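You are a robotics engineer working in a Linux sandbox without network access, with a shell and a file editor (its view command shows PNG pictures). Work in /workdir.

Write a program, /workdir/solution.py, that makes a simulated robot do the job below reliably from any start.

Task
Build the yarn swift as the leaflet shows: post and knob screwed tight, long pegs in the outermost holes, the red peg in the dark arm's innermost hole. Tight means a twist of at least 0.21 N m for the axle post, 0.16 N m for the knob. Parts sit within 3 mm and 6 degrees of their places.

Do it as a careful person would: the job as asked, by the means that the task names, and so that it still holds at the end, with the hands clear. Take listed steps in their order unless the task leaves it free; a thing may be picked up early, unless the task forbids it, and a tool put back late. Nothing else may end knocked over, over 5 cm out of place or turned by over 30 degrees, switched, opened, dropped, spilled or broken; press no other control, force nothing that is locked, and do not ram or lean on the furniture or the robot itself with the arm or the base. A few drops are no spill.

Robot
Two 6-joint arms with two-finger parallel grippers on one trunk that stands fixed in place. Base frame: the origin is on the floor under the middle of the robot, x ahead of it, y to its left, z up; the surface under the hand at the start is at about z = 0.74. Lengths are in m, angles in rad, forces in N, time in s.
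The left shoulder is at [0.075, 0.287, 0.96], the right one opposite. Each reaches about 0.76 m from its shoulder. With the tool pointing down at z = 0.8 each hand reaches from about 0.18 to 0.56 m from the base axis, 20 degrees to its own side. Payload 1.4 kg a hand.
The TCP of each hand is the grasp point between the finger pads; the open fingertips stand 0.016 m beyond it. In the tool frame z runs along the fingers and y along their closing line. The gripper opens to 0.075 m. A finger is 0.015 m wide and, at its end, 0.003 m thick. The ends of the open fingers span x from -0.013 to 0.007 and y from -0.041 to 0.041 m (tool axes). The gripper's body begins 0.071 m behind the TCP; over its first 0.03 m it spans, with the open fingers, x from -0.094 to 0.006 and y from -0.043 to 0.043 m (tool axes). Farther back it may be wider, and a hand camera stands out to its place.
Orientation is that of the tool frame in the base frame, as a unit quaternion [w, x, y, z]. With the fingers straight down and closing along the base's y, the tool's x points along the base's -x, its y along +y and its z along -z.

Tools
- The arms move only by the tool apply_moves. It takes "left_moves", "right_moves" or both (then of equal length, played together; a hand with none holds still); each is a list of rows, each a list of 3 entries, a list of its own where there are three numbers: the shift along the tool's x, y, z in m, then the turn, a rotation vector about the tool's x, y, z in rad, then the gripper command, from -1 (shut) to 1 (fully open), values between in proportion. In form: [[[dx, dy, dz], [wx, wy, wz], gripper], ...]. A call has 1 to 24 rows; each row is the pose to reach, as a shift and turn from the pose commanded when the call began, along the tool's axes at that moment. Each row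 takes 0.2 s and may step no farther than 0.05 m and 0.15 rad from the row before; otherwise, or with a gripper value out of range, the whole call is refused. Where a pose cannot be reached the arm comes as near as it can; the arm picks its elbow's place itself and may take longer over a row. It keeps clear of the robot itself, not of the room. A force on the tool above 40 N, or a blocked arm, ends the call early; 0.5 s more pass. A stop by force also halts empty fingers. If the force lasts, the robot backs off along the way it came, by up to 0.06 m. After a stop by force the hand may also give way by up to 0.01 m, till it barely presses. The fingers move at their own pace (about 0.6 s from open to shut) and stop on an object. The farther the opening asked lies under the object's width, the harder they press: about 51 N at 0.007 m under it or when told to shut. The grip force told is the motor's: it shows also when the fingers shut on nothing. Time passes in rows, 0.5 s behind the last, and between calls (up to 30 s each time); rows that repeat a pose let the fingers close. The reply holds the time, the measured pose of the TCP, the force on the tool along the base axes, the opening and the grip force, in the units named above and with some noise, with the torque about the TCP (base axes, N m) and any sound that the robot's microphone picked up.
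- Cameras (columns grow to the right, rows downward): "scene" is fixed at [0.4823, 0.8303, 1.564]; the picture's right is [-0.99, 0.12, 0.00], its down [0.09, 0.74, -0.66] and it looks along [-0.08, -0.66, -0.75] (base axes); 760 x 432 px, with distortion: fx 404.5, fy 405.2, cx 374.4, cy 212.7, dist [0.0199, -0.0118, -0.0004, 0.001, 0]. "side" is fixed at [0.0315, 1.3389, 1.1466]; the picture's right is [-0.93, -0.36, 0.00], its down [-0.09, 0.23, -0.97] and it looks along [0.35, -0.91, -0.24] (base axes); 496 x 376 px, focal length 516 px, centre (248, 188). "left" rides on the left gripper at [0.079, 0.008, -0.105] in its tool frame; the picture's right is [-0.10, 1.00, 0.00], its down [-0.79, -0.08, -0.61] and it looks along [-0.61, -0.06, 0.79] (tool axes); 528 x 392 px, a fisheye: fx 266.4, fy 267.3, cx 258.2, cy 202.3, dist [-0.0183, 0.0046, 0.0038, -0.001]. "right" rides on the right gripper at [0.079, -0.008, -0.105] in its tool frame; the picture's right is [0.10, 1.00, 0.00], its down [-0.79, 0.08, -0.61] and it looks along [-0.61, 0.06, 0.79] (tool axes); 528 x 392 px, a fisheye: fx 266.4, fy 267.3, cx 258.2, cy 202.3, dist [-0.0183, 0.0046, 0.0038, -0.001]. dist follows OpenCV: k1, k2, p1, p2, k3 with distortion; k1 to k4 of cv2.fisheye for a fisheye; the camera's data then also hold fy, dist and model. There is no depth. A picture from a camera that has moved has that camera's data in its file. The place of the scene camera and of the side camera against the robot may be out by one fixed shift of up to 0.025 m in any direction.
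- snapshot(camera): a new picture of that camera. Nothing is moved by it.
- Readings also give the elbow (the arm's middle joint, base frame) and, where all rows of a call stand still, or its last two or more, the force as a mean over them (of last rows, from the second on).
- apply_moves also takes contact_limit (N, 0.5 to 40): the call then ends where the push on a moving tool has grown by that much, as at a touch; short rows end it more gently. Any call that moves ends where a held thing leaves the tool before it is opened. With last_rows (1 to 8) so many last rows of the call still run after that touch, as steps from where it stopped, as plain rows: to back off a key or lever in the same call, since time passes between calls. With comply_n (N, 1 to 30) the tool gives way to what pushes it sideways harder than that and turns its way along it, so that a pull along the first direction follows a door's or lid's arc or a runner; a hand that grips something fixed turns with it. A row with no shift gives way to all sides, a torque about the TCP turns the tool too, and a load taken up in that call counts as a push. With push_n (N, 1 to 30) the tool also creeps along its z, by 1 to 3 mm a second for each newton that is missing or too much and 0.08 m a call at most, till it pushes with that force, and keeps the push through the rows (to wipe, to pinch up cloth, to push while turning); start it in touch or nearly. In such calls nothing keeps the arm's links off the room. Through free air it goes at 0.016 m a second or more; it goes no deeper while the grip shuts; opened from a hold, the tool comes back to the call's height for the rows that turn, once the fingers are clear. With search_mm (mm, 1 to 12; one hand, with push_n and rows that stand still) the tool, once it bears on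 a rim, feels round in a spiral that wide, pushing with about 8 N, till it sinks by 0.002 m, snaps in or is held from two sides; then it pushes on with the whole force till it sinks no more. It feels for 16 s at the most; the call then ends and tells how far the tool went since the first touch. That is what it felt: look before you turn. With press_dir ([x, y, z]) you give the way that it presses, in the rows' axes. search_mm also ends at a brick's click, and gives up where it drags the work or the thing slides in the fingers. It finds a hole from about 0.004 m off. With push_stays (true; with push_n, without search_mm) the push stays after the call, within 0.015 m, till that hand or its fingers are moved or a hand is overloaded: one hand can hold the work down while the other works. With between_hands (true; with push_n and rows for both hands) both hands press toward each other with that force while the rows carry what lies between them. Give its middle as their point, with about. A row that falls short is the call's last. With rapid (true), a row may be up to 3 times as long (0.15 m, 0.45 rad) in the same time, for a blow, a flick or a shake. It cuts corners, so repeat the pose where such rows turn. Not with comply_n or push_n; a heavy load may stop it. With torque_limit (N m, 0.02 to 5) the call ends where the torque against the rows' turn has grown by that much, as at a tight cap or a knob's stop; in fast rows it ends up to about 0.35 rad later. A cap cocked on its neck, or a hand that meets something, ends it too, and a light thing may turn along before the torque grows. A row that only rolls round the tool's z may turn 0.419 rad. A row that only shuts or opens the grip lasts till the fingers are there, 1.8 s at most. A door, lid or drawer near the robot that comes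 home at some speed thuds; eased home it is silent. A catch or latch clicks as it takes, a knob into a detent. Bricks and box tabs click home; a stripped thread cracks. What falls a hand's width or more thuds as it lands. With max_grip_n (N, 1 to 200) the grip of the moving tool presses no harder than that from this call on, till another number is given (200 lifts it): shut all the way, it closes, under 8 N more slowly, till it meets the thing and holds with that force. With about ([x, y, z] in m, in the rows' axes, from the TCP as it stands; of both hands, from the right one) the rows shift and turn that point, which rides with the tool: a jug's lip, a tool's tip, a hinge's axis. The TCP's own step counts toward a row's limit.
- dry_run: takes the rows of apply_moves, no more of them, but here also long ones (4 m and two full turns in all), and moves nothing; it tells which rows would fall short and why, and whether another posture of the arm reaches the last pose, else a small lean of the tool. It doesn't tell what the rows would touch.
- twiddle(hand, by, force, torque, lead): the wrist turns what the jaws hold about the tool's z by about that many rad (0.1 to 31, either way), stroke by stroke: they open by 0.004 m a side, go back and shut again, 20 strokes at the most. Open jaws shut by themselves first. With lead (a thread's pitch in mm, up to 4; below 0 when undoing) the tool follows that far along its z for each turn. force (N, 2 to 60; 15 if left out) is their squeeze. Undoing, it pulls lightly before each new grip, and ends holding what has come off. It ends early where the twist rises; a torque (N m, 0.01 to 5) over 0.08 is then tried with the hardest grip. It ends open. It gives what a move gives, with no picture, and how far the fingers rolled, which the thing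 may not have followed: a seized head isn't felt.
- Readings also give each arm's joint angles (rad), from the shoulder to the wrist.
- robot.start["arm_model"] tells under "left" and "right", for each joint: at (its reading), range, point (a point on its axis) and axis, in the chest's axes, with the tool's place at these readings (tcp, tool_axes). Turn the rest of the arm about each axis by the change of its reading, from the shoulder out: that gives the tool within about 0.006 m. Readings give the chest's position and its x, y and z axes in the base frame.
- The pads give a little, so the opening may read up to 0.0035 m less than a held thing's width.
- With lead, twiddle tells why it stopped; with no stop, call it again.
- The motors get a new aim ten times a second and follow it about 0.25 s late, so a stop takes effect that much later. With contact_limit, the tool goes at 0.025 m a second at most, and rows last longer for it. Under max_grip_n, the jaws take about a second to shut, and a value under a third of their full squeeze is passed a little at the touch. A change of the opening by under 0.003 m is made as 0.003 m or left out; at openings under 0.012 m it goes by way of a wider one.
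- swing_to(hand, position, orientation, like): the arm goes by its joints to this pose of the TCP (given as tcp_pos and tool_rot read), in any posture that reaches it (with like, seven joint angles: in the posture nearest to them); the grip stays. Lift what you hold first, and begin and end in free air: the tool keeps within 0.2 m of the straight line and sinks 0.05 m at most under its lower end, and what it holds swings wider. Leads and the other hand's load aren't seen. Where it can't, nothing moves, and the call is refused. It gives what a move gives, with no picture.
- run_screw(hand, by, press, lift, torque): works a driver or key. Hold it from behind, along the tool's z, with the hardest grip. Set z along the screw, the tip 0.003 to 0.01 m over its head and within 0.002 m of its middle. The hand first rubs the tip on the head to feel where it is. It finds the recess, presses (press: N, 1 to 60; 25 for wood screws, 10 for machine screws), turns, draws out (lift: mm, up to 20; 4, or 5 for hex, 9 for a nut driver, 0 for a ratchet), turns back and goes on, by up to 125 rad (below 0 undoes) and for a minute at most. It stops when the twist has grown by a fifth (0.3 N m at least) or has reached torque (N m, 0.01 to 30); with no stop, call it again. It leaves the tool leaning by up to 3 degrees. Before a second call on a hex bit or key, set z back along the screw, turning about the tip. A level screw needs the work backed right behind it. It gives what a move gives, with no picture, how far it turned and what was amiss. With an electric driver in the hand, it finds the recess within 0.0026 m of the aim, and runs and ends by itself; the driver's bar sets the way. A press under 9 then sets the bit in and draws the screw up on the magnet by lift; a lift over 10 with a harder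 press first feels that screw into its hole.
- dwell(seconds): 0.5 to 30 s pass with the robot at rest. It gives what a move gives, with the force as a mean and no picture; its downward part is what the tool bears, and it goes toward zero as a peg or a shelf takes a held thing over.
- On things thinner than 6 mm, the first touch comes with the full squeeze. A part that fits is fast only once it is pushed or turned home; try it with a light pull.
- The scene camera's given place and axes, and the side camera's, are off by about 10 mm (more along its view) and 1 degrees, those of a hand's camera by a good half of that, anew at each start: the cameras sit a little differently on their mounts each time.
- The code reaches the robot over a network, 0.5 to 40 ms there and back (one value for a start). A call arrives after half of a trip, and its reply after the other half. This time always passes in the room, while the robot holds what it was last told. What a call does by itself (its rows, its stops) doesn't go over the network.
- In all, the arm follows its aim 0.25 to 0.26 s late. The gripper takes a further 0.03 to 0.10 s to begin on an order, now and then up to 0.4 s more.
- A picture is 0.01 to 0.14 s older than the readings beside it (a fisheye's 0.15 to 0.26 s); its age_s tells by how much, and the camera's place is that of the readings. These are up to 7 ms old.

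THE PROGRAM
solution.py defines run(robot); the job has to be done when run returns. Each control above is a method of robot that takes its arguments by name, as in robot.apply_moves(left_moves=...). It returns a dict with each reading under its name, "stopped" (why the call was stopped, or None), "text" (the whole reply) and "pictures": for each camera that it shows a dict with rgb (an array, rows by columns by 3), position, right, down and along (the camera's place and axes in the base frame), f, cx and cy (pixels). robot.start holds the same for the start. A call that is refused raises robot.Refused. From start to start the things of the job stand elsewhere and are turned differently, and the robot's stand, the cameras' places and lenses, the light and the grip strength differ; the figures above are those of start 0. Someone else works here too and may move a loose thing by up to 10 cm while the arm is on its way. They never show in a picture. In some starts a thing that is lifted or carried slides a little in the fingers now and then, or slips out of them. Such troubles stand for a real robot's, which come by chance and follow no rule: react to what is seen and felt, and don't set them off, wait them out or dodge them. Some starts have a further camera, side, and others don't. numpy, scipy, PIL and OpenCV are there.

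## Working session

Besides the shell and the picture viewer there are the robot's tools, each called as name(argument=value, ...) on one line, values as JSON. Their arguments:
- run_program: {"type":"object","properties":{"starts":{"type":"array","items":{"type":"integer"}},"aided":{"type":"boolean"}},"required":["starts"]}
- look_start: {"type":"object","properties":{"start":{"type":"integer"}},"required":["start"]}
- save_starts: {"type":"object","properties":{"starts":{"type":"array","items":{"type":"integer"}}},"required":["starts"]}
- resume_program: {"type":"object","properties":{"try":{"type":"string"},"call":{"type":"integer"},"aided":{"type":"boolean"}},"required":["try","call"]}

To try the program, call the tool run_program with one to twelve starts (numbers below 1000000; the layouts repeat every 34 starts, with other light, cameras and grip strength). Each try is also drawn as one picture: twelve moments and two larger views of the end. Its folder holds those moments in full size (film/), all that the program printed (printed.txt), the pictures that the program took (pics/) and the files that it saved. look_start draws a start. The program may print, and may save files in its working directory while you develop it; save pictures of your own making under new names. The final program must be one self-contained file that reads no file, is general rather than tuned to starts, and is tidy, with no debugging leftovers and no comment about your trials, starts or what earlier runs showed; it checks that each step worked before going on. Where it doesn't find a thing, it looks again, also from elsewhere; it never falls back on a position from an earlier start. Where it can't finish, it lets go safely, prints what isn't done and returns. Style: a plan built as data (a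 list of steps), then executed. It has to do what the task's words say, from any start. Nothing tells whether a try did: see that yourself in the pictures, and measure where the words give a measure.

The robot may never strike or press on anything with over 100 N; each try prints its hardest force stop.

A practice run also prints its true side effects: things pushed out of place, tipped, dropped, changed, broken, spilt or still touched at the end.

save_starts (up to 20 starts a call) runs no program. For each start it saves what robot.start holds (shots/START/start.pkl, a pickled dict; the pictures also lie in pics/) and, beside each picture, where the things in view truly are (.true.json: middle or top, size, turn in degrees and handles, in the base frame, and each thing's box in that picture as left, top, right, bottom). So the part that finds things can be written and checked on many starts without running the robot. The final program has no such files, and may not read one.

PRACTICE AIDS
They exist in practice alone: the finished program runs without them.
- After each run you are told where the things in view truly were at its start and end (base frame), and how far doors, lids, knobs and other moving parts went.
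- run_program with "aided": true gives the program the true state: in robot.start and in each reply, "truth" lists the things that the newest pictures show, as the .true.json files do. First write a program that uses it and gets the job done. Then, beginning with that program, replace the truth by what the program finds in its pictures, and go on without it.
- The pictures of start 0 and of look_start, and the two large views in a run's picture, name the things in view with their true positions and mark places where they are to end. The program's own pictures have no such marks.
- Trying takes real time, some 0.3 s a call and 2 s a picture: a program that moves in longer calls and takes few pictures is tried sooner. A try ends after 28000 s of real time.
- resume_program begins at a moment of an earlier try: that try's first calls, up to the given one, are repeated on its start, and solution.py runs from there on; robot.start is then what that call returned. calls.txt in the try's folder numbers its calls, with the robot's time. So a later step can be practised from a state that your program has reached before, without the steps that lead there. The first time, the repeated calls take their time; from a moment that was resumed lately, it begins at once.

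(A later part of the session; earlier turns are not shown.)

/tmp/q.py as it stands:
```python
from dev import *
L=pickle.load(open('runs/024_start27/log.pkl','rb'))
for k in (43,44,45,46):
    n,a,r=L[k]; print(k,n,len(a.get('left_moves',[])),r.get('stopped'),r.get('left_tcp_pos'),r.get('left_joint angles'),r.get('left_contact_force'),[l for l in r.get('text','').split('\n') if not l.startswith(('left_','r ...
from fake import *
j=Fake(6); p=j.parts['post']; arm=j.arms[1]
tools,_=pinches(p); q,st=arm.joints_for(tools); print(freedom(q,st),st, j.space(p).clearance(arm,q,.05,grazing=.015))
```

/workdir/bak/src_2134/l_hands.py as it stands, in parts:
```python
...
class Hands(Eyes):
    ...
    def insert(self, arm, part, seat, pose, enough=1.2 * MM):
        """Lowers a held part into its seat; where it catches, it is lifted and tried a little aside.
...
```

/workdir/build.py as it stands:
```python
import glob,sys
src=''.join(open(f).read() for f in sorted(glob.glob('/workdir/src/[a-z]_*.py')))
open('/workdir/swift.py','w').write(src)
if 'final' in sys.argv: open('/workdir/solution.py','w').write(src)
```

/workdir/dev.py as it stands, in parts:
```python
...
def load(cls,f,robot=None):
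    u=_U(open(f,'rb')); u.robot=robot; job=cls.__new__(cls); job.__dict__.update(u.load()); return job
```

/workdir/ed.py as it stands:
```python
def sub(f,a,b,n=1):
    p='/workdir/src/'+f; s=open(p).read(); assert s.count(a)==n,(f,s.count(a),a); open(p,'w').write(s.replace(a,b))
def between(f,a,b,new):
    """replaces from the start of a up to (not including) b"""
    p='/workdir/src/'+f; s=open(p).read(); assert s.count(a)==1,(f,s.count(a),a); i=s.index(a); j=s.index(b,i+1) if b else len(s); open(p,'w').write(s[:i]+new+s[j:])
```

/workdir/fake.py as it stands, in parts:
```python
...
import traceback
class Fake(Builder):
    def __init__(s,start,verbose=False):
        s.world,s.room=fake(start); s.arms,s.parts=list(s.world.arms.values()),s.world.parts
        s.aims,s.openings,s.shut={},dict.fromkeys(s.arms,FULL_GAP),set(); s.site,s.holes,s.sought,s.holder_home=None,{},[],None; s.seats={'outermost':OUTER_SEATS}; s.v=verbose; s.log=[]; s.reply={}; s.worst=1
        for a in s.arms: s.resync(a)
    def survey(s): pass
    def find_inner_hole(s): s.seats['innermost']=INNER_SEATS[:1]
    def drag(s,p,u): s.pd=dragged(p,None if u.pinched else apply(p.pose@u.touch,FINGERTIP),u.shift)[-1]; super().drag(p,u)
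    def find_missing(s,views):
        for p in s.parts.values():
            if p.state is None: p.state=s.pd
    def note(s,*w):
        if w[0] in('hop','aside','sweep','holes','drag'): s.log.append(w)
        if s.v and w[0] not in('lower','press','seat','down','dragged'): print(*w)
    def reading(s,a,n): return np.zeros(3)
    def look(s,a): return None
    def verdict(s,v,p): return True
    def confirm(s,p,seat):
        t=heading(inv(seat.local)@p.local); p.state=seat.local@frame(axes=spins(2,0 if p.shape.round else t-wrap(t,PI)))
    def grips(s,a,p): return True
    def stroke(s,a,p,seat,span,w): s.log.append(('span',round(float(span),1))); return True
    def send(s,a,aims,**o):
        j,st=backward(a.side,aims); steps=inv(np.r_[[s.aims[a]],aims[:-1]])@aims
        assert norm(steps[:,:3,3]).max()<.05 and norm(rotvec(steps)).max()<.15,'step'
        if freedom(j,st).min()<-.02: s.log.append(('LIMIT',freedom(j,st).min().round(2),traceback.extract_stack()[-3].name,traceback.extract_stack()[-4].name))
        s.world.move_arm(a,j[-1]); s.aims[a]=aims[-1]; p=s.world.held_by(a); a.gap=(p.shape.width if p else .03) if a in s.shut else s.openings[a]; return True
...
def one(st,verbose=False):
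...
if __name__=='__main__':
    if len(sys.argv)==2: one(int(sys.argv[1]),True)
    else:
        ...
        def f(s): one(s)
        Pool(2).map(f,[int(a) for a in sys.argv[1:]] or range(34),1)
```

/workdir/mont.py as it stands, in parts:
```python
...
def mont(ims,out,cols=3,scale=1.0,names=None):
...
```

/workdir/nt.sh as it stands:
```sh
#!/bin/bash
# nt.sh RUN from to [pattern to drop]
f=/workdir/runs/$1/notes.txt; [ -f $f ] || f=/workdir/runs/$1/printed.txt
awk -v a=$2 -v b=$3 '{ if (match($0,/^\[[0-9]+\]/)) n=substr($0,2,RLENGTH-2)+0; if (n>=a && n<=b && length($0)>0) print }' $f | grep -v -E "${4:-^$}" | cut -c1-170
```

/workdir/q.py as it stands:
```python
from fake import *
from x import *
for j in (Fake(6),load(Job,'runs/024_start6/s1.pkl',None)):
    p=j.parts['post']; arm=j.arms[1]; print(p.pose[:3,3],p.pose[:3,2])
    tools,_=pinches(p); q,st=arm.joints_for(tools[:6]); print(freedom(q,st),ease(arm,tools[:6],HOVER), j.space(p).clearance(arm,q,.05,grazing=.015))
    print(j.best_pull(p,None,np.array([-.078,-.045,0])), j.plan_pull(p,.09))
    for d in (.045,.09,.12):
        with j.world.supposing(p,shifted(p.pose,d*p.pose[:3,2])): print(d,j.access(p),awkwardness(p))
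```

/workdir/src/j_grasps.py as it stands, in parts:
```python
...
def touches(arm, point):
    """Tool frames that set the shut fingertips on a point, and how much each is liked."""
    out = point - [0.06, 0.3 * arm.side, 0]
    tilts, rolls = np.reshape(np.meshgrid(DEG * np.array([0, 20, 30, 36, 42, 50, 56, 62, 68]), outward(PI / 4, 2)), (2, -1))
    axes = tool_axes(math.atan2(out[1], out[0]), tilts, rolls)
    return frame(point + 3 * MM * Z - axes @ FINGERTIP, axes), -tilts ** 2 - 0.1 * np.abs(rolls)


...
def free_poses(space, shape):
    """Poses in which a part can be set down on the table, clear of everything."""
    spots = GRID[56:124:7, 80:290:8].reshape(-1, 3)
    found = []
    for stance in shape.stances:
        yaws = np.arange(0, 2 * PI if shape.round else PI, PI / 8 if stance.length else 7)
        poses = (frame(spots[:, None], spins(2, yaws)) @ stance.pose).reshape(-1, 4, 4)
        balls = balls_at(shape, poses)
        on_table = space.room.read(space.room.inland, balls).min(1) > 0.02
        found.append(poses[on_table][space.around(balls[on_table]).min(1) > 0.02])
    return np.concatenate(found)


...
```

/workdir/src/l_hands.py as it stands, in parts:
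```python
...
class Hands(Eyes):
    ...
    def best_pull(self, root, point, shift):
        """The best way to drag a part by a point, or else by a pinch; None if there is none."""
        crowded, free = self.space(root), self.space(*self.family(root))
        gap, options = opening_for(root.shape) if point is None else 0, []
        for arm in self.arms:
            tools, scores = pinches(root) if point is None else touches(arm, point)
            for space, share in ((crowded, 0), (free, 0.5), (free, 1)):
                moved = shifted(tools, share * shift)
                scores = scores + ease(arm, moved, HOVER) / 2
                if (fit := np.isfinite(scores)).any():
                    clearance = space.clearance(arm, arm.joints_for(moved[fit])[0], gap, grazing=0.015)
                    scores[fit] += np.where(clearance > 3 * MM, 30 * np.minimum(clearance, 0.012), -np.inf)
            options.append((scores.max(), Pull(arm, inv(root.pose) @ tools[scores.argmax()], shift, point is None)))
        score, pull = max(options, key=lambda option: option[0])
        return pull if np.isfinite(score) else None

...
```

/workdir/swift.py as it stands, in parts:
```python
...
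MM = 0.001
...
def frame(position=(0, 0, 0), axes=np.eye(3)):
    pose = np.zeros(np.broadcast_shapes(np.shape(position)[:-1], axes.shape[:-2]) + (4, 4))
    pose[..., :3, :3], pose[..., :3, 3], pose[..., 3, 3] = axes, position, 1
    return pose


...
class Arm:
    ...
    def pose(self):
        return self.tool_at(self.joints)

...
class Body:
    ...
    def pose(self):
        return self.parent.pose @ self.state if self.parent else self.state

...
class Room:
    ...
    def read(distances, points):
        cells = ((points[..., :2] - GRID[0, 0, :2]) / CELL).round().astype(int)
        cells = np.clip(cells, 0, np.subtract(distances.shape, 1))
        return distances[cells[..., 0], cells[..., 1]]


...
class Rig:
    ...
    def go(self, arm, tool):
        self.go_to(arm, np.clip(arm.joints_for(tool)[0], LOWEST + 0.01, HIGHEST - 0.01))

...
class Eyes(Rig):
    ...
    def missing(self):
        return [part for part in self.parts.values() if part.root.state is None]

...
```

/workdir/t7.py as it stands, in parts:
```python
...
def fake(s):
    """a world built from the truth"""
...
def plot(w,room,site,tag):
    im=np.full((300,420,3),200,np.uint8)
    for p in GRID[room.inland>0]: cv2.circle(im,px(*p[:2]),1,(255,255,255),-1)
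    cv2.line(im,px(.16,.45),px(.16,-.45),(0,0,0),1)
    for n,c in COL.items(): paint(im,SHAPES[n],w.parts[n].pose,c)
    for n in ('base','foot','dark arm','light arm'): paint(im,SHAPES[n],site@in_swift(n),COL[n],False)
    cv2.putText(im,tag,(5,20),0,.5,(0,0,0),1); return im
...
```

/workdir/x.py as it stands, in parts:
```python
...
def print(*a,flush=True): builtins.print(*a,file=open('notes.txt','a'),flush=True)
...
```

```bash
cd /workdir && export OMP_NUM_THREADS=1; sed -i 's/^from x import \*/from x import Job/' q.py; rm -f notes.txt; python3 q.py
```

```text
[ 0.813 -0.12   0.755] [-0.966 -0.259  0.   ]
[ 0.114  0.091  0.029 -0.08  -0.08  -0.08 ] [-0.573 -0.65    -inf   -inf   -inf   -inf] [ 0.     0.001  0.004  0.009  0.02  -0.01 ]
None None
0.045 -inf 0.2243498266885347
0.09 -0.7890664844961908 0.17937314142070543
0.12 -0.31283548050062826 0.14939062894440897
[ 0.806 -0.131  0.755] [-0.97  -0.243 -0.   ]
[ 0.201  0.185  0.15   0.079 -0.08  -0.08 ] [-0.311 -0.362 -0.479 -0.72    -inf   -inf] [-0.001  0.     0.003  0.009  0.018 -0.011]
Pull(arm=<swift.Arm object at 0x7fa1341ad220>, touch=array([[ 0.707, -0.   ,  0.707, -0.011],
       [-0.   , -1.   , -0.   ,  0.   ],
       [ 0.707, -0.   , -0.707,  0.094],
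       [ 0.   ,  0.   ,  0.   ,  1.   ]]), shift=array([-0.078, -0.045,  0.   ]), pinched=True) Pull(arm=<swift.Arm object at 0x7fa1341ad220>, touch=array([[ 0.707, -0.   ,  0.707, -0.011],
       [-0.   , -1.   , -0.   ,  0.   ],
       [ 0.707, -0.   , -0.707,  0.094],
       [ 0.   ,  0.   ,  0.   ,  1.   ]]), shift=array([-0.078, -0.045,  0.   ]), pinched=True)
0.045 -inf 0.21451476222180482
0.09 -0.5875633663018693 0.1695302680922834
0.12 -0.2614870861743144 0.1395419201567784
```

```bash
cd /workdir && export OMP_NUM_THREADS=1; python3 - <<'EOF'
from ed import *
sub('l_hands.py',"np.where(clearance > 3 * MM, 30 * np.minimum(clearance, 0.012), -np.inf)","np.where(clearance > MM, 80 * np.minimum(clearance, 0.01), -np.inf)")
s=open('fake.py').read()
s=s.replace("s.world,s.room=fake(start);","s.world,s.room=fake(start) if isinstance(start,int) else real(start);")
s=s.replace("class Fake(","def real(run):\n    j=load(Builder,f'runs/{run}/s1.pkl'); return j.world,j.room\ndef arg(a): return int(a) if a.isdigit() else a\nclass Fake(")
s=s.replace("one(int(sys.argv[1]),True)","one(arg(sys.argv[1]),True)").replace("[int(a) for a in sys.argv[1:]]","[arg(a) for a in sys.argv[1:]]")
open('fake.py','w').write(s)
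EOF
python3 build.py; python3 fake.py 024_start{5,6,9,14,16,21,27,28,2} 6 2>&1 | cut -c1-260
```

```text
024_start5 14s site [0.39 0.16] 30 hops 5 aside 1 drag 0 sweeps 0 span [3.9] holes [] [] FAIL put the first washer on: no hand can take the washer 1 there
024_start6 16s site [0.39 0.14] 45 hops 18 aside 0 drag 1 sweeps 2 span [3.9, 3.9] holes [-0.0, -0.2, -0.2, -0.3, -0.3] [] ok
024_start14 4s site [0.38 0.41] 30 hops 0 aside 1 drag 2 sweeps 0 span [] holes [] [] FAIL set out the base: no hand can take the dark arm there
024_start9 19s site [0.41 0.17] 0 hops 18 aside 0 drag 3 sweeps 2 span [3.9, 3.9] holes [-0.0, -0.1, -0.3, -0.4, -6.1] [] ok
024_start16 18s site [0.43 0.18] -135 hops 19 aside 0 drag 1 sweeps 4 span [3.7, 3.7] holes [-0.0, -0.3, -0.4, -0.5, -0.5] [] ok
024_start27 15s site [0.4  0.17] -45 hops 16 aside 0 drag 1 sweeps 2 span [3.9, 3.9] holes [-0.0, -0.1, -0.3, -0.3, -0.2] [] ok
024_start21 21s site [0.4  0.13] 45 hops 19 aside 0 drag 2 sweeps 4 span [3.9, 3.9] holes [-0.0, -0.2, -0.3, -0.5, -0.4] [] ok
6 14s site [0.4  0.14] -165 hops 17 aside 0 drag 1 sweeps 2 span [3.9, 3.9] holes [-0.1, -0.3, -0.4, -0.4, -0.3] [] ok
024_start28 21s site [0.39 0.15] 30 hops 17 aside 0 drag 0 sweeps 4 span [3.9, 3.9] holes [-0.2, -0.4, -0.4, -0.4, -0.4] [] ok
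multiprocessing.pool.RemoteTraceback: 
"""
Traceback (most recent call last):
  File "/workdir/fake.py", line 51, in f
    def f(s): one(s)
              ~~~^^^
  File "/workdir/fake.py", line 39, in one
    try: getattr(j,step.action)(*step.arguments)
         ~~~~~~~~~~~~~~~~~~~~~~^^^^^^^^^^^^^^^^^
  File "/workdir/swift.py", line 2355, in lay_out
    self.locate(self.parts["base"], self.parts["holder"])
    ~~~~~~~~~~~^^^^^^^^^^^^^^^^^^^^^^^^^^^^^^^^^^^^^^^^^^
  File "/workdir/swift.py", line 1447, in locate
    self.find_missing(views)
    ~~~~~~~~~~~~~~~~~^^^^^^^
  File "/workdir/fake.py", line 17, in find_missing
    if p.state is None: p.state=s.pd
                                ^^^^
AttributeError: 'Fake' object has no attribute 'pd'
"""

The above exception was the direct cause of the following exception:

Traceback (most recent call last):
  File "/workdir/fake.py", line 52, in <module>
    Pool(2).map(f,[arg(a) for a in sys.argv[1:]] or range(34),1)
    ~~~~~~~~~~~^^^^^^^^^^^^^^^^^^^^^^^^^^^^^^^^^^^^^^^^^^^^^^^^^
AttributeError: 'Fake' object has no attribute 'pd'
```

```bash
cd /workdir && export OMP_NUM_THREADS=1; cat > q.py <<'EOF'
from fake import *
ims=[]
for r in ('024_start5','024_start14'):
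    j=Fake(r); ims.append(plot(j.world,j.room,frame((2,2,0)),r))
    j=one(r); print([w[:3]+w[5:] for w in j.log if w[0] in('drag','aside')]); ims.append(plot(j.world,j.room,j.site,r))
mont(ims,'v/a.png',4,1.1)
j=Fake('024_start2'); print([p.name for p in j.missing()])
j=Fake('024_start5'); p=j.parts['washer 1']; print(p.pose[:3,3],j.parts['holder'].pose[:3,3],[a.state[0] for a in j.arms])
EOF
python3 q.py
```

```text
024_start5 13s site [0.39 0.16] 30 hops 5 aside 1 drag 0 sweeps 0 span [3.9] holes [] [] FAIL put the first washer on: no hand can take the washer 1 there
[('aside', 'foot')]
024_start14 4s site [0.38 0.41] 30 hops 0 aside 1 drag 2 sweeps 0 span [] holes [] [] FAIL set out the base: no hand can take the dark arm there
[('drag', 'foot', 'left', array([ 0.078, -0.045,  0.   ]), True), ('drag', 'dark arm', 'left', array([ 0.078, -0.045,  0.   ]), True), ('aside', 'light arm')]
['holder', 'red peg', 'long peg 1', 'long peg 2', 'long peg 3', 'long peg 4']
[ 0.209 -0.237  0.74 ] [ 0.413 -0.22   0.74 ] [array([ 0.002,  0.   ,  0.   , -0.002, -0.01 , -0.006]), array([-0.002, -0.   ,  0.   ,  0.003, -0.008,  0.006])]
```

View /workdir/v/a.png

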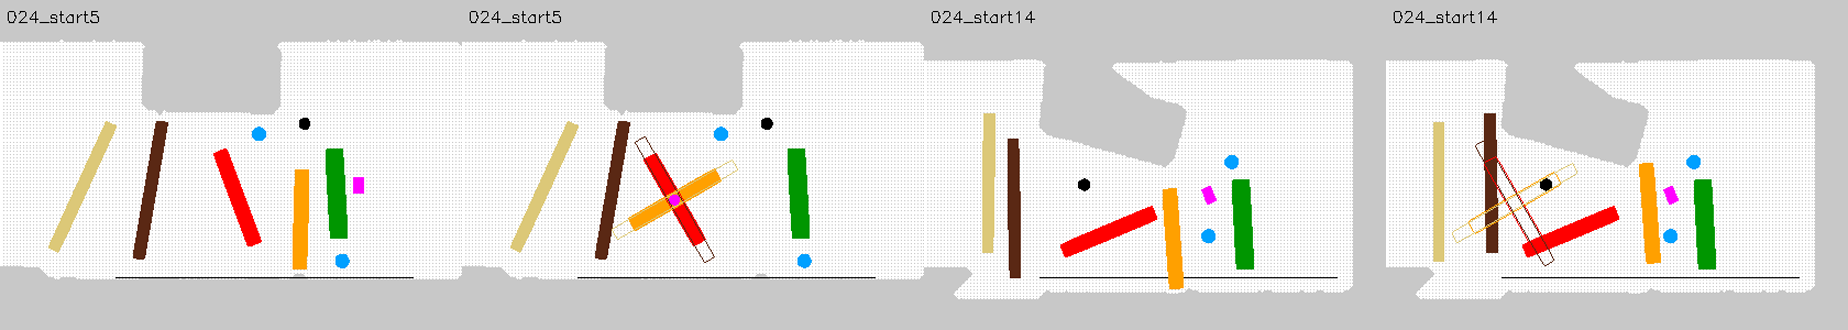

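```bash
cd /workdir && export OMP_NUM_THREADS=1; python3 - <<'EOF'
from ed import *
sub('j_grasps.py',"np.array([0, 20, 30, 36, 42, 50, 56, 62, 68])","np.array([-30, -15, 0, 20, 30, 36, 42, 50, 56, 62, 68])")
sub('j_grasps.py',"GRID[56:124:7, 80:290:8]","GRID[56:124:7, 80:314:8]")
EOF
python3 build.py; python3 fake.py 024_start{5,14} 2>&1 | cut -c1-260; python3 fake.py 024_start5 | head -5
```

```text
024_start14 17s site [0.38 0.41] 30 hops 17 aside 0 drag 1 sweeps 2 span [3.7, 3.7] holes [-0.1, -0.2, -0.3, -0.5, -0.4] [] ok
024_start5 22s site [0.39 0.16] 30 hops 18 aside 0 drag 1 sweeps 4 span [3.9, 3.9] holes [-0.2, -0.5, -0.5, -0.5, -0.5] [] ok
drag washer 1 right [0.007 0.002 0.023] 2.6179938779915 [ 0.045 -0.078  0.   ] False
now [ 0.045 -0.078  0.   ]
hop base left [-0.004  0.     0.019] 3.141592653589793 [0.395 0.155 0.74 ]
hop foot left [ 0.031 -0.     0.02 ] 2.617993877991506 [0.395 0.155 0.74 ]
hop post right [-0.006  0.     0.029] 1.8325957145940448 [ 0.264 -0.176  0.755]
```

```bash
cd /workdir && cat > solution.py <<'EOF'
import os; os.environ['OMP_NUM_THREADS']=os.environ['OPENBLAS_NUM_THREADS']='1'
import sys; sys.path.insert(0,'/workdir')
from x import go
def run(robot): go(robot)
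EOF
python3 -m pyflakes swift.py 2>/dev/null | head
```

```text
(no output)
```

run_program(starts=[5,6,9,14,16,21,27,28,2,24], aided=true)

```text
start 5: the program ran to its end; ended at 528 s after 252 calls; force stops 0; side effects: none; picture: runs/027_start5/film.png
truly, at the start (base frame, m): swift base middle [0.404, 0.08, 0.758], turned -159.0 degrees; cross foot middle [0.34, -0.112, 0.752], turned 179.0 degrees; glide washer middle [0.596, 0.015, 0.744], turned 134.0 degrees; glide washer middle [0.213, -0.238, 0.744], turned 37.0 degrees; dark arm middle [0.426, 0.343, 0.75], turned -10.0 degrees; light arm middle [0.435, 0.55, 0.75], turned -25.0 degrees; long peg middle [0.362, -0.223, 0.803], turned -87.0 degrees; long peg middle [0.417, -0.22, 0.803], turned -87.0 degrees; long peg middle [0.472, -0.217, 0.803], turned -87.0 degrees; long peg middle [0.527, -0.214, 0.803], turned -87.0 degrees; short peg middle [0.307, -0.226, 0.779], turned -87.0 degrees; axle post middle [0.467, -0.286, 0.755], turned 0.0 degrees; knob middle [0.628, -0.123, 0.75], turned -172.0 degrees; peg holder middle [0.417, -0.22, 0.751], turned -87.0 degrees
truly, at the end (base frame, m): swift base middle [0.248, 0.333, 0.758], turned -166.0 degrees; cross foot middle [0.248, 0.332, 0.752], turned 105.0 degrees; glide washer middle [0.596, 0.015, 0.744], turned 134.0 degrees; glide washer middle [0.252, -0.17, 0.744], turned 37.0 degrees; dark arm middle [0.355, 0.038, 0.75], turned 45.0 degrees; light arm middle [0.435, 0.55, 0.75], turned -25.0 degrees; long peg middle [0.361, -0.227, 0.804], turned -43.0 degrees; long peg middle [0.417, -0.225, 0.803], turned -96.0 degrees; long peg middle [0.472, -0.223, 0.803], turned -95.0 degrees; long peg middle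 [0.526, -0.221, 0.803], turned -103.0 degrees; short peg middle [0.307, -0.229, 0.779], turned -71.0 degrees; axle post middle [0.371, 0.319, 0.763], turned 4.0 degrees; knob middle [0.628, -0.123, 0.75], turned -172.0 degrees; peg holder middle [0.416, -0.225, 0.751], turned -88.0 degrees
END calls 252 real 702s cpu 91s ["206 the post doesn't go in", '235 no hand can take the post there', '239 no hand can take the post there', '243 no hand can take the post there', '247 no hand can take the post there'] 7 True

start 6: the program ran to its end; ended at 1522 s after 695 calls; force stops 0; side effects: none; picture: runs/027_start6/film.png
truly, at the start (base frame, m): swift base middle [0.489, 0.213, 0.758], turned -177.0 degrees; cross foot middle [0.439, 0.033, 0.752], turned -2.0 degrees; glide washer middle [0.647, -0.007, 0.744], turned 75.0 degrees; glide washer middle [0.398, 0.128, 0.744], turned 49.0 degrees; dark arm middle [0.497, 0.314, 0.75], turned 172.0 degrees; light arm middle [0.542, 0.639, 0.75], turned -176.0 degrees; long peg middle [0.382, -0.166, 0.803], turned -81.0 degrees; long peg middle [0.436, -0.158, 0.803], turned -81.0 degrees; long peg middle [0.491, -0.15, 0.803], turned -81.0 degrees; long peg middle [0.545, -0.142, 0.803], turned -81.0 degrees; short peg middle [0.328, -0.175, 0.779], turned -81.0 degrees; axle post middle [0.768, -0.132, 0.755], turned -165.0 degrees; knob middle [0.665, 0.095, 0.75], turned 31.0 degrees; peg holder middle [0.436, -0.158, 0.751], turned -81.0 degrees
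truly, at the end (base frame, m): swift base middle [0.385, 0.142, 0.758], turned -132.0 degrees; cross foot middle [0.385, 0.142, 0.752], turned -42.0 degrees; glide washer middle [0.385, 0.142, 0.813], turned 42.0 degrees; glide washer middle [0.385, 0.142, 0.841], turned 140.0 degrees; dark arm middle [0.386, 0.141, 0.827], turned 48.0 degrees; light arm middle [0.385, 0.141, 0.827], turned -42.0 degrees; long peg middle [0.512, 0.284, 0.879], turned -177.0 degrees; long peg middle [0.243, 0.267, 0.879], turned 50.0 degrees; long peg middle [0.527, 0.015, 0.879], turned 48.0 degrees; long peg middle [0.26, -0.001, 0.879], turned -43.0 degrees; short peg middle [0.435, 0.198, 0.853], turned 20.0 degrees; axle post middle [0.385, 0.142, 0.811], turned -176.0 degrees; knob middle [0.385, 0.142, 0.856], turned 117.0 degrees; peg holder middle [0.432, -0.157, 0.751], turned -82.0 degrees
END calls 695 real 1923s cpu 115s [] 0 False

start 9: the program ran to its end; ended at 1769 s after 836 calls; force stops 0; side effects: none; picture: runs/027_start9/film.png
truly, at the start (base frame, m): swift base middle [0.484, 0.266, 0.758], turned -120.0 degrees; cross foot middle [0.278, 0.047, 0.752], turned 0.0 degrees; glide washer middle [0.211, 0.278, 0.744], turned -64.0 degrees; glide washer middle [0.352, 0.178, 0.744], turned 90.0 degrees; dark arm middle [0.356, 0.477, 0.75], turned 7.0 degrees; light arm middle [0.386, 0.597, 0.75], turned 3.0 degrees; long peg middle [0.227, -0.087, 0.803], turned -110.0 degrees; long peg middle [0.279, -0.106, 0.803], turned -110.0 degrees; long peg middle [0.331, -0.124, 0.803], turned -110.0 degrees; long peg middle [0.383, -0.143, 0.803], turned -110.0 degrees; short peg middle [0.175, -0.069, 0.779], turned -110.0 degrees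; axle post middle [0.514, 0.043, 0.755], turned -10.0 degrees; knob middle [0.5, -0.082, 0.75], turned 37.0 degrees; peg holder middle [0.279, -0.106, 0.751], turned -110.0 degrees; leaflet middle [0.714, 0.3, 0.873], turned -90.0 degrees
truly, at the end (base frame, m): swift base middle [0.401, 0.18, 0.758], turned -179.0 degrees; cross foot middle [0.402, 0.18, 0.752], turned 92.0 degrees; glide washer middle [0.402, 0.181, 0.841], turned -78.0 degrees; glide washer middle [0.402, 0.18, 0.813], turned 90.0 degrees; dark arm middle [0.402, 0.18, 0.827], turned 3.0 degrees; light arm middle [0.402, 0.18, 0.827], turned -88.0 degrees; long peg middle [0.397, 0.369, 0.879], turned -59.0 degrees; long peg middle [0.407, -0.01, 0.879], turned -87.0 degrees; long peg middle [0.591, 0.19, 0.879], turned -72.0 degrees; long peg middle [0.212, 0.17, 0.879], turned -26.0 degrees; short peg middle [0.477, 0.184, 0.854], turned -87.0 degrees; axle post middle [0.401, 0.18, 0.811], turned -81.0 degrees; knob middle [0.401, 0.18, 0.856], turned -60.0 degrees; peg holder middle [0.32, -0.1, 0.751], turned -109.0 degrees
END calls 836 real 2172s cpu 143s ["372 the dark arm doesn't go in"] 1 False

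start 14: the program ran to its end; ended at 1450 s after 677 calls; force stops 0; side effects: none; picture: runs/027_start14/film.png
truly, at the start (base frame, m): swift base middle [0.311, 0.241, 0.758], turned 113.0 degrees; cross foot middle [0.29, 0.046, 0.752], turned 4.0 degrees; glide washer middle [0.523, -0.132, 0.744], turned 20.0 degrees; glide washer middle [0.298, -0.062, 0.744], turned -156.0 degrees; dark arm middle [0.381, 0.527, 0.75], turned 1.0 degrees; light arm middle [0.457, 0.605, 0.75], turned -1.0 degrees; long peg middle [0.279, -0.169, 0.803], turned -87.0 degrees; long peg middle [0.333, -0.166, 0.803], turned -87.0 degrees; long peg middle [0.388, -0.163, 0.803], turned -87.0 degrees; long peg middle [0.443, -0.16, 0.803], turned -87.0 degrees; short peg middle [0.224, -0.172, 0.779], turned -87.0 degrees; axle post middle [0.401, -0.073, 0.755], turned -157.0 degrees; knob middle [0.453, 0.315, 0.75], turned -50.0 degrees; peg holder middle [0.333, -0.166, 0.751], turned -87.0 degrees; leaflet middle [0.646, 0.226, 0.873], turned -105.0 degrees
truly, at the end (base frame, m): swift base middle [0.392, 0.407, 0.758], turned -148.0 degrees; cross foot middle [0.392, 0.407, 0.752], turned 122.0 degrees; glide washer middle [0.392, 0.407, 0.841], turned 172.0 degrees; glide washer middle [0.392, 0.406, 0.813], turned 73.0 degrees; dark arm middle [0.393, 0.406, 0.827], turned -147.0 degrees; light arm middle [0.393, 0.406, 0.827], turned 122.0 degrees; long peg middle [0.293, 0.568, 0.879], turned 108.0 degrees; long peg middle [0.492, 0.245, 0.879], turned 121.0 degrees; long peg middle [0.233, 0.303, 0.879], turned 167.0 degrees; long peg middle [0.551, 0.509, 0.879], turned -147.0 degrees; short peg middle [0.33, 0.365, 0.853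], turned -100.0 degrees; axle post middle [0.392, 0.407, 0.811], turned -51.0 degrees; knob middle [0.392, 0.407, 0.856], turned 70.0 degrees; peg holder middle [0.33, -0.161, 0.751], turned -88.0 degrees
END calls 677 real 1814s cpu 108s [] 0 False

start 16: the program ran to its end; ended at 1649 s after 747 calls; force stops 0; side effects: none; picture: runs/027_start16/film.png
truly, at the start (base frame, m): swift base middle [0.549, 0.166, 0.758], turned -108.0 degrees; cross foot middle [0.42, 0.048, 0.752], turned -87.0 degrees; glide washer middle [0.5, -0.276, 0.744], turned -149.0 degrees; glide washer middle [0.709, 0.01, 0.744], turned 92.0 degrees; dark arm middle [0.559, 0.386, 0.75], turned 172.0 degrees; light arm middle [0.616, 0.586, 0.75], turned -3.0 degrees; long peg middle [0.455, -0.2, 0.803], turned -90.0 degrees; long peg middle [0.51, -0.2, 0.803], turned -90.0 degrees; long peg middle [0.565, -0.2, 0.803], turned -90.0 degrees; long peg middle [0.62, -0.2, 0.803], turned -90.0 degrees; short peg middle [0.4, -0.2, 0.779], turned -90.0 degrees; axle post middle [0.601, -0.078, 0.755], turned -141.0 degrees; knob middle [0.491, -0.062, 0.75], turned -153.0 degrees; peg holder middle [0.51, -0.2, 0.751], turned -90.0 degrees
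truly, at the end (base frame, m): swift base middle [0.421, 0.186, 0.758], turned 46.0 degrees; cross foot middle [0.422, 0.187, 0.752], turned -43.0 degrees; glide washer middle [0.421, 0.186, 0.841], turned -88.0 degrees; glide washer middle [0.421, 0.187, 0.813], turned 155.0 degrees; dark arm middle [0.421, 0.186, 0.827], turned 49.0 degrees; light arm middle [0.421, 0.186, 0.827], turned 139.0 degrees; long peg middle [0.546, 0.329, 0.879], turned 168.0 degrees; long peg middle [0.279, 0.311, 0.879], turned -132.0 degrees; long peg middle [0.296, 0.043, 0.879], turned -101.0 degrees; long peg middle [0.567, 0.062, 0.879], turned -70.0 degrees; short peg middle [0.47, 0.243, 0.853], turned 19.0 degrees; axle post middle [0.421, 0.186, 0.811], turned -81.0 degrees; knob middle [0.421, 0.186, 0.856], turned -80.0 degrees; peg holder middle [0.503, -0.199, 0.751], turned -91.0 degrees
END calls 747 real 2070s cpu 122s [] 0 False

start 21: the program ran to its end; ended at 1642 s after 745 calls; force stops 0; side effects: none; picture: runs/027_start21/film.png
truly, at the start (base frame, m): swift base middle [0.532, 0.117, 0.758], turned 113.0 degrees; cross foot middle [0.704, -0.005, 0.752], turned 96.0 degrees; glide washer middle [0.315, -0.226, 0.744], turned 171.0 degrees; glide washer middle [0.511, -0.122, 0.744], turned 145.0 degrees; dark arm middle [0.502, 0.307, 0.75], turned 2.0 degrees; light arm middle [0.556, 0.451, 0.75], turned -175.0 degrees; long peg middle [0.443, -0.25, 0.803], turned -92.0 degrees; long peg middle [0.498, -0.251, 0.803], turned -92.0 degrees; long peg middle [0.553, -0.253, 0.803], turned -92.0 degrees; long peg middle [0.608, -0.254, 0.803], turned -92.0 degrees; short peg middle [0.388, -0.248, 0.779], turned -92.0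 degrees; axle post middle [0.368, -0.093, 0.755], turned -19.0 degrees; knob middle [0.534, -0.358, 0.75], turned -115.0 degrees; peg holder middle [0.498, -0.251, 0.751], turned -92.0 degrees
truly, at the end (base frame, m): swift base middle [0.389, 0.126, 0.758], turned -133.0 degrees; cross foot middle [0.389, 0.126, 0.752], turned -43.0 degrees; glide washer middle [0.389, 0.126, 0.841], turned -49.0 degrees; dark arm middle [0.389, 0.126, 0.827], turned -132.0 degrees; light arm middle [0.389, 0.126, 0.827], turned -44.0 degrees; long peg middle [0.518, 0.267, 0.879], turned -133.0 degrees; long peg middle [0.527, -0.005, 0.879], turned 45.0 degrees; long peg middle [0.262, -0.014, 0.879], turned 168.0 degrees; long peg middle [0.253, 0.259, 0.879], turned 151.0 degrees; short peg middle [0.339, 0.07, 0.854], turned 139.0 degrees; axle post middle [0.389, 0.126, 0.811], turned -97.0 degrees; knob middle [0.389, 0.126, 0.856], turned -41.0 degrees; peg holder middle [0.496, -0.251, 0.751], turned -92.0 degrees
END calls 745 real 1979s cpu 137s [] 0 False

start 27: the program ran to its end; ended at 1412 s after 653 calls; force stops 0; side effects: none; picture: runs/027_start27/film.png
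truly, at the start (base frame, m): swift base middle [0.423, 0.326, 0.758], turned -172.0 degrees; cross foot middle [0.63, 0.121, 0.752], turned 90.0 degrees; glide washer middle [0.373, 0.064, 0.744], turned 25.0 degrees; glide washer middle [0.557, 0.15, 0.744], turned 26.0 degrees; dark arm middle [0.438, 0.502, 0.75], turned -5.0 degrees; light arm middle [0.521, 0.603, 0.75], turned 177.0 degrees; long peg middle [0.312, -0.079, 0.803], turned -84.0 degrees; long peg middle [0.366, -0.073, 0.803], turned -84.0 degrees; long peg middle [0.421, -0.067, 0.803], turned -84.0 degrees; long peg middle [0.476, -0.061, 0.803], turned -84.0 degrees; short peg middle [0.257, -0.085, 0.779], turned -84.0 degrees; axle post middle [0.342, 0.248, 0.755], turned 178.0 degrees; knob middle [0.375, -0.241, 0.75], turned -79.0 degrees; peg holder middle [0.366, -0.073, 0.751], turned -84.0 degrees
truly, at the end (base frame, m): swift base middle [0.385, 0.173, 0.758], turned 138.0 degrees; cross foot middle [0.386, 0.173, 0.752], turned -132.0 degrees; glide washer middle [0.386, 0.173, 0.813], turned -27.0 degrees; glide washer middle [0.386, 0.172, 0.841], turned 24.0 degrees; dark arm middle [0.385, 0.172, 0.827], turned -45.0 degrees; light arm middle [0.385, 0.172, 0.827], turned -134.0 degrees; long peg middle [0.253, 0.035, 0.878], turned 121.0 degrees; long peg middle [0.517, 0.308, 0.879], turned -44.0 degrees; long peg middle [0.519, 0.036, 0.879], turned 178.0 degrees; long peg middle [0.253, 0.307, 0.879], turned 0.0 degrees; short peg middle [0.438, 0.118, 0.854], turned -135.0 degrees; axle post middle [0.385, 0.173, 0.811], turned 40.0 degrees; knob middle [0.385, 0.173, 0.856], turned 11.0 degrees; peg holder middle [0.365, -0.071, 0.751], turned -84.0 degrees
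END calls 653 real 1789s cpu 125s ['245 the left arm was stopped on its way'] 1 False

start 28: the program ran to its end; ended at 1480 s after 672 calls; force stops 0; side effects: none; picture: runs/027_start28/film.png
truly, at the start (base frame, m): swift base middle [0.435, 0.292, 0.758], turned 49.0 degrees; cross foot middle [0.432, 0.039, 0.752], turned 13.0 degrees; glide washer middle [0.5, -0.057, 0.744], turned 85.0 degrees; glide washer middle [0.678, 0.071, 0.744], turned -79.0 degrees; dark arm middle [0.429, 0.493, 0.75], turned 0.0 degrees; light arm middle [0.548, 0.656, 0.75], turned -15.0 degrees; long peg middle [0.414, -0.161, 0.803], turned -96.0 degrees; long peg middle [0.469, -0.167, 0.803], turned -96.0 degrees; long peg middle [0.524, -0.173, 0.803], turned -96.0 degrees; long peg middle [0.578, -0.179, 0.803], turned -96.0 degrees; short peg middle [0.36, -0.155, 0.779], turned -96.0 degrees; axle post middle [0.483, -0.266, 0.755], turned 4.0 degrees; knob middle [0.675, -0.005, 0.75], turned 11.0 degrees; peg holder middle [0.469, -0.167, 0.751], turned -96.0 degrees
truly, at the end (base frame, m): swift base middle [0.395, 0.152, 0.758], turned 33.0 degrees; cross foot middle [0.395, 0.152, 0.752], turned -57.0 degrees; glide washer middle [0.395, 0.151, 0.813], turned 69.0 degrees; glide washer middle [0.395, 0.152, 0.841], turned -180.0 degrees; dark arm middle [0.395, 0.152, 0.827], turned -147.0 degrees; light arm middle [0.395, 0.152, 0.827], turned 122.0 degrees; long peg middle [0.295, 0.313, 0.879], turned 124.0 degrees; long peg middle [0.237, 0.047, 0.879], turned -145.0 degrees; long peg middle [0.496, -0.009, 0.879], turned -56.0 degrees; long peg middle [0.555, 0.256, 0.879], turned 36.0 degrees; short peg middle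 [0.334, 0.11, 0.854], turned -13.0 degrees; axle post middle [0.395, 0.152, 0.811], turned -112.0 degrees; knob middle [0.395, 0.152, 0.856], turned -138.0 degrees; peg holder middle [0.463, -0.166, 0.751], turned -97.0 degrees
END calls 672 real 1867s cpu 117s [] 0 False

start 2: the program ran to its end; ended at 177 s after 90 calls; force stops 0; side effects: none; picture: runs/027_start2/film.png
truly, at the start (base frame, m): swift base middle [0.468, 0.167, 0.758], turned 12.0 degrees; cross foot middle [0.528, -0.098, 0.752], turned 9.0 degrees; glide washer middle [0.574, 0.035, 0.744], turned -46.0 degrees; glide washer middle [0.326, -0.102, 0.744], turned -20.0 degrees; dark arm middle [0.457, 0.311, 0.75], turned -8.0 degrees; light arm middle [0.567, 0.491, 0.75], turned -158.0 degrees; long peg middle [0.386, -0.271, 0.803], turned -104.0 degrees; long peg middle [0.439, -0.284, 0.803], turned -104.0 degrees; long peg middle [0.493, -0.297, 0.803], turned -104.0 degrees; long peg middle [0.546, -0.31, 0.803], turned -104.0 degrees; short peg middle [0.333, -0.258, 0.779], turned -104.0 degrees; axle post middle [0.305, -0.326, 0.755], turned -53.0 degrees; knob middle [0.375, 0.007, 0.75], turned 175.0 degrees; peg holder middle [0.439, -0.284, 0.751], turned -104.0 degrees
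truly, at the end (base frame, m): swift base middle [0.405, 0.148, 0.758], turned 31.0 degrees; cross foot middle [0.405, 0.148, 0.752], turned 121.0 degrees; glide washer middle [0.574, 0.035, 0.744], turned -46.0 degrees; glide washer middle [0.326, -0.102, 0.744], turned -20.0 degrees; dark arm middle [0.457, 0.311, 0.75], turned -8.0 degrees; light arm middle [0.567, 0.491, 0.75], turned -158.0 degrees; long peg middle [0.386, -0.271, 0.803], turned -104.0 degrees; long peg middle [0.439, -0.284, 0.803], turned -104.0 degrees; long peg middle [0.493, -0.297, 0.803], turned -104.0 degrees; long peg middle [0.546, -0.31, 0.803], turned -104.0 degrees; short peg middle [0.333, -0.258, 0.779], turned -104.0 degrees; axle post middle [0.305, -0.326, 0.755], turned -53.0 degrees; knob middle [0.375, 0.007, 0.75], turned 175.0 degrees; peg holder middle [0.439, -0.284, 0.751], turned -104.0 degrees
take the hands clear: the right arm was stopped on its way
END calls 90 real 222s cpu 34s ['67 no hand can take the post there', '70 no hand can take the post there', '74 no hand can take the post there', '77 no hand can take the post there', '80 no hand can take the post there'] 7 True

start 24: the program ran to its end; ended at 1761 s after 798 calls; force stops 0; side effects: none; picture: runs/027_start24/film.png
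truly, at the start (base frame, m): swift base middle [0.428, 0.174, 0.758], turned -180.0 degrees; cross foot middle [0.295, 0.031, 0.752], turned -1.0 degrees; glide washer middle [0.379, -0.254, 0.744], turned -148.0 degrees; glide washer middle [0.448, 0.265, 0.744], turned 139.0 degrees; dark arm middle [0.348, 0.462, 0.75], turned 4.0 degrees; light arm middle [0.444, 0.614, 0.75], turned -21.0 degrees; long peg middle [0.262, -0.156, 0.803], turned -88.0 degrees; long peg middle [0.317, -0.155, 0.803], turned -88.0 degrees; long peg middle [0.372, -0.153, 0.803], turned -88.0 degrees; long peg middle [0.427, -0.151, 0.803], turned -88.0 degrees; short peg middle [0.207, -0.158, 0.779], turned -88.0 degrees; axle post middle [0.273, -0.055, 0.755], turned 137.0 degrees; knob middle [0.228, 0.127, 0.75], turned -78.0 degrees; peg holder middle [0.317, -0.155, 0.751], turned -88.0 degrees
truly, at the end (base frame, m): swift base middle [0.386, 0.249, 0.758], turned -118.0 degrees; cross foot middle [0.387, 0.249, 0.752], turned -27.0 degrees; glide washer middle [0.387, 0.249, 0.841], turned -133.0 degrees; glide washer middle [0.387, 0.25, 0.813], turned -167.0 degrees; dark arm middle [0.387, 0.249, 0.827], turned 61.0 degrees; light arm middle [0.387, 0.249, 0.827], turned -30.0 degrees; long peg middle [0.295, 0.083, 0.879], turned -135.0 degrees; long peg middle [0.479, 0.415, 0.879], turned -29.0 degrees; long peg middle [0.552, 0.153, 0.879], turned 74.0 degrees; long peg middle [0.225, 0.345, 0.879], turned 15.0 degrees; short peg middle [0.423, 0.314, 0.854], turned -43.0 degrees; axle post middle [0.386, 0.249, 0.811], turned 43.0 degrees; knob middle [0.386, 0.249, 0.856], turned -19.0 degrees; peg holder middle [0.315, -0.152, 0.751], turned -88.0 degrees
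END calls 798 real 2067s cpu 200s ['160 the left arm was stopped on its way', '173 the fingers missed the post', '184 the fingers missed the post', '192 the post has moved', '203 the fingers missed the post'] 6 False
```

```bash
cd /workdir; echo == 5; ./nt.sh 027_start5 29 240 'held|MARK' | cut -c1-140 | head -70; echo == 2; ./nt.sh 027_start2 29 95 'held' | cut -c1-200
```

```text
== 5
[29] drag washer 1 right [0.007 0.002 0.023] 2.618 [ 0.045 -0.078  0.   ] False
[35] down [22.1  3.2  1.   0.4 -5.1  0.3] [-2.8 -2.   8.5] 0.0
[36] dragged [ 46.4 -70.   -8.2   1.   -0.8  -0.7] [-2.4  2.7  3.2]
[41] now [ 0.     0.001 -0.   ]
[41] drag washer 1 right [0.004 0.002 0.024] 2.88 [0.045 0.078 0.   ] False
[44] ASTRAY holder [[  0.28 102.95]] [0.   0.76] [ 0.414 -0.219  0.74 ]
[44]    -> [ 0.413 -0.224  0.74 ]
[48] down [ 1.1  0.9 -0.4  0.2 -0.1  0.4] [0.4 0.1 8.2] 0.0
[49] dragged [35.7 66.9 -0.2 -2.1  1.8  0.6] [-1.1 -1.9  5.8]
[54] now [0.039 0.068 0.   ]
[54] hop base left [-0.004 -0.     0.019] 3.142 [0.395 0.155 0.74 ]
[70] ASTRAY base [[  0.17 154.45]] [0.   0.87] [0.396 0.156 0.74 ]
[70]    -> [0.396 0.156 0.74 ]
[70] hop foot left [0.031 0.    0.02 ] 2.618 [0.396 0.156 0.74 ]
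[87] lower [ 0.9 -0.4 17.9 -0.1 -0.2 -0.1] [0. 0. 0.]
[88] lower [ 0.2 -0.5  7.7 -0.  -0.  -0.2] [0. 0. 0.]
[89] lower [ 0.3 -0.5 -0.1  0.1 -0.1 -0.2] [0. 0. 0.]
[92] seat foot [-0.   0.1 -0.  -0.   0.1 -0.2] True [  1.   119.08]
[92] hop post right [-0.006 -0.     0.027] 1.571 [ 0.264 -0.096  0.755]
[110] hop post left [-0.004 -0.     0.031] 2.356 [ 0.28 -0.04  0.74]
[129] hop post left [-0.     0.     0.033] 3.142 [0.396 0.156 0.764]
[139] ASTRAY post [[ 0.2  20.74]] [0. 1.] [ 0.277 -0.036  0.792]
[139]    -> [ 0.277 -0.036  0.792]
[143] ASTRAY post [[ 0.18 20.73]] [0. 1.] [0.393 0.154 0.799]
[143]    -> [0.393 0.154 0.799]
[146] ASTRAY post [[ 0.14 20.73]] [0. 1.] [0.393 0.148 0.798]
[146]    -> [0.394 0.152 0.8  ]
[148] lower [ 0.1 -7.7 28.  -2.5 -0.  -0.6] [0. 0. 0.]
[150] ASTRAY post [[ 0.14 28.92]] [0. 1.] [0.395 0.148 0.794]
[150]    -> [0.395 0.148 0.794]
[152] lower [-0.3 -7.3 28.6 -2.1 -0.1 -0.3] [0. 0. 0.]
[154] ASTRAY post [[ 0.17 28.92]] [0. 1.] [0.395 0.148 0.794]
[154]    -> [0.405 0.147 0.792]
[156] lower [ 8.7 -4.7 22.6 -0.7 -2.   0.1] [0.001 0.    0.   ]
[158] ASTRAY base [[  0.12 183.75]] [0.   0.94] [0.396 0.157 0.74 ]
[158]    -> [0.396 0.162 0.74 ]
[158] ASTRAY post [[ 0.27 48.46]] [0.   0.33] [0.405 0.154 0.787]
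[158]    -> [0.405 0.153 0.788]
[160] lower [ 9.  -2.6 21.3 -0.3 -2.   0.1] [-0.001  0.     0.   ]
[162] ASTRAY base [[  0.11 191.33]] [0.   0.97] [0.396 0.162 0.74 ]
[162]    -> [0.393 0.173 0.74 ]
[162] ASTRAY post [[ 0.22 47.4 ]] [0.   0.33] [0.402 0.164 0.786]
[162]    -> [0.402 0.164 0.786]
[164] lower [ 9.9 -3.9 19.1 -1.  -1.7  0.1] [ 0.    -0.001  0.   ]
[166] ASTRAY base [[  0.12 191.76]] [0.   0.97] [0.393 0.173 0.74 ]
[166]    -> [0.389 0.181 0.74 ]
[166] ASTRAY post [[ 0.25 47.48]] [0.   0.33] [0.399 0.172 0.784]
[166]    -> [0.399 0.173 0.784]
[168] lower [ 9.6 -2.3 19.6 -0.8 -1.8  0.1] [0.001 0.001 0.   ]
[170] ASTRAY base [[  0.1  194.73]] [0.01 1.  ] [0.39  0.181 0.74 ]
[170]    -> [0.383 0.191 0.74 ]
[170] ASTRAY post [[ 0.28 46.5 ]] [0.   0.33] [0.392 0.184 0.784]
[170]    -> [0.393 0.183 0.785]
[172] lower [ 7.1 -0.6 20.2 -0.5 -1.5  0. ] [-0.001 -0.     0.   ]
[174] ASTRAY base [[  0.08 198.75]] [0.08 1.  ] [0.383 0.191 0.74 ]
[174]    -> [0.374 0.203 0.74 ]
[174] ASTRAY post [[ 0.24 45.67]] [0.   0.33] [0.383 0.195 0.785]
[174]    -> [0.384 0.194 0.786]
[176] lower [ 7.9 -1.9 21.  -1.2 -1.3  0.5] [ 0.001 -0.001  0.   ]
[178] ASTRAY base [[  0.05 203.55]] [0.19 1.  ] [0.374 0.203 0.74 ]
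[178]    -> [0.361 0.219 0.74 ]
[178] ASTRAY post [[ 0.28 43.  ]] [0.   0.09] [0.372 0.209 0.786]
[178]    -> [0.372 0.209 0.786]
[180] lower [ 6.1 -1.4 21.2 -0.3 -1.  -0. ] [-0.     0.001  0.   ]
[182] ASTRAY dark arm [[  0.25 128.42]] [0.  0.6] [0.423 0.346 0.74 ]
[182]    -> [0.423 0.355 0.74 ]
[182] ASTRAY base [[  0.07 203.  ]] [0.19 1.  ] [0.361 0.219 0.74 ]
[182]    -> [0.345 0.233 0.74 ]
[182] ASTRAY post [[ 0.28 43.  ]] [0.  0.1] [0.357 0.223 0.786]
[182]    -> [0.357 0.223 0.785]
== 2
[32] ASTRAY base [[  0.36 151.09]] [0.  0.8] [0.458 0.159 0.74 ]
[32]    -> [0.458 0.159 0.74 ]
[44] ASTRAY base [[  0.92 158.48]] [0.   0.87] [0.396 0.14  0.74 ]
[44]    -> [0.396 0.141 0.74 ]
MARK s4 call 44
[44] hop foot right [-0.064  0.     0.02 ] 2.618 [0.396 0.141 0.74 ]
[62] lower [-0.4  0.2 14.5 -0.1 -0.   0. ] [0. 0. 0.]
[63] lower [-1.   0.4  2.9 -0.1 -0.  -0. ] [0. 0. 0.]
[64] lower [-0.4  0.9  0.7  0.  -0.1 -0. ] [0. 0. 0.]
[67] seat foot [-0.   0.   0.2  0.   0.1 -0.2] True [  0.94 139.18]
MARK s5 call 67
[67] TROUBLE screw the axle post tight : no hand can take the post there
[70] STOP None ["right hand out of reach, approached as far as the arm can: row 9 (row 9: the arm can't take that pose from this posture; short by 0.006 m and 0.0 rad)", 
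[70] TROUBLE screw the axle post tight : no hand can take the post there
[74] TROUBLE screw the axle post tight : no hand can take the post there
[77] STOP None ['right hand out of reach, approached as far as the arm can: row 7 (row 7: joint 4 at its end (1 is at the shoulder); short by 0.006 m and 0.0 rad)', "righ
[77] TROUBLE screw the axle post tight : no hand can take the post there
[80] STOP None ['right hand out of reach, approached as far as the arm can: row 4 (row 4: joint 4 at its end (1 is at the shoulder); short by 0.006 m and 0.0 rad)', "righ
[80] TROUBLE screw the axle post tight : no hand can take the post there
[83] STOP None ['right hand out of reach, approached as far as the arm can: row 4 (row 4: joint 4 at its end (1 is at the shoulder); short by 0.006 m and 0.0 rad)', "righ
[83] TROUBLE screw the axle post tight : no hand can take the post there
[86] STOP None ['right hand out of reach, approached as far as the arm can: row 3 (row 3: joint 4 at its end (1 is at the shoulder); short by 0.006 m and 0.0 rad)', "righ
GAVE UP screw the axle post tight
[87] STOP None ['right hand out of reach, approached as far as the arm can: row 8 (row 8: joint 4 at its end (1 is at the shoulder); short by 0.024 m and 0.122 rad)', "ri
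```

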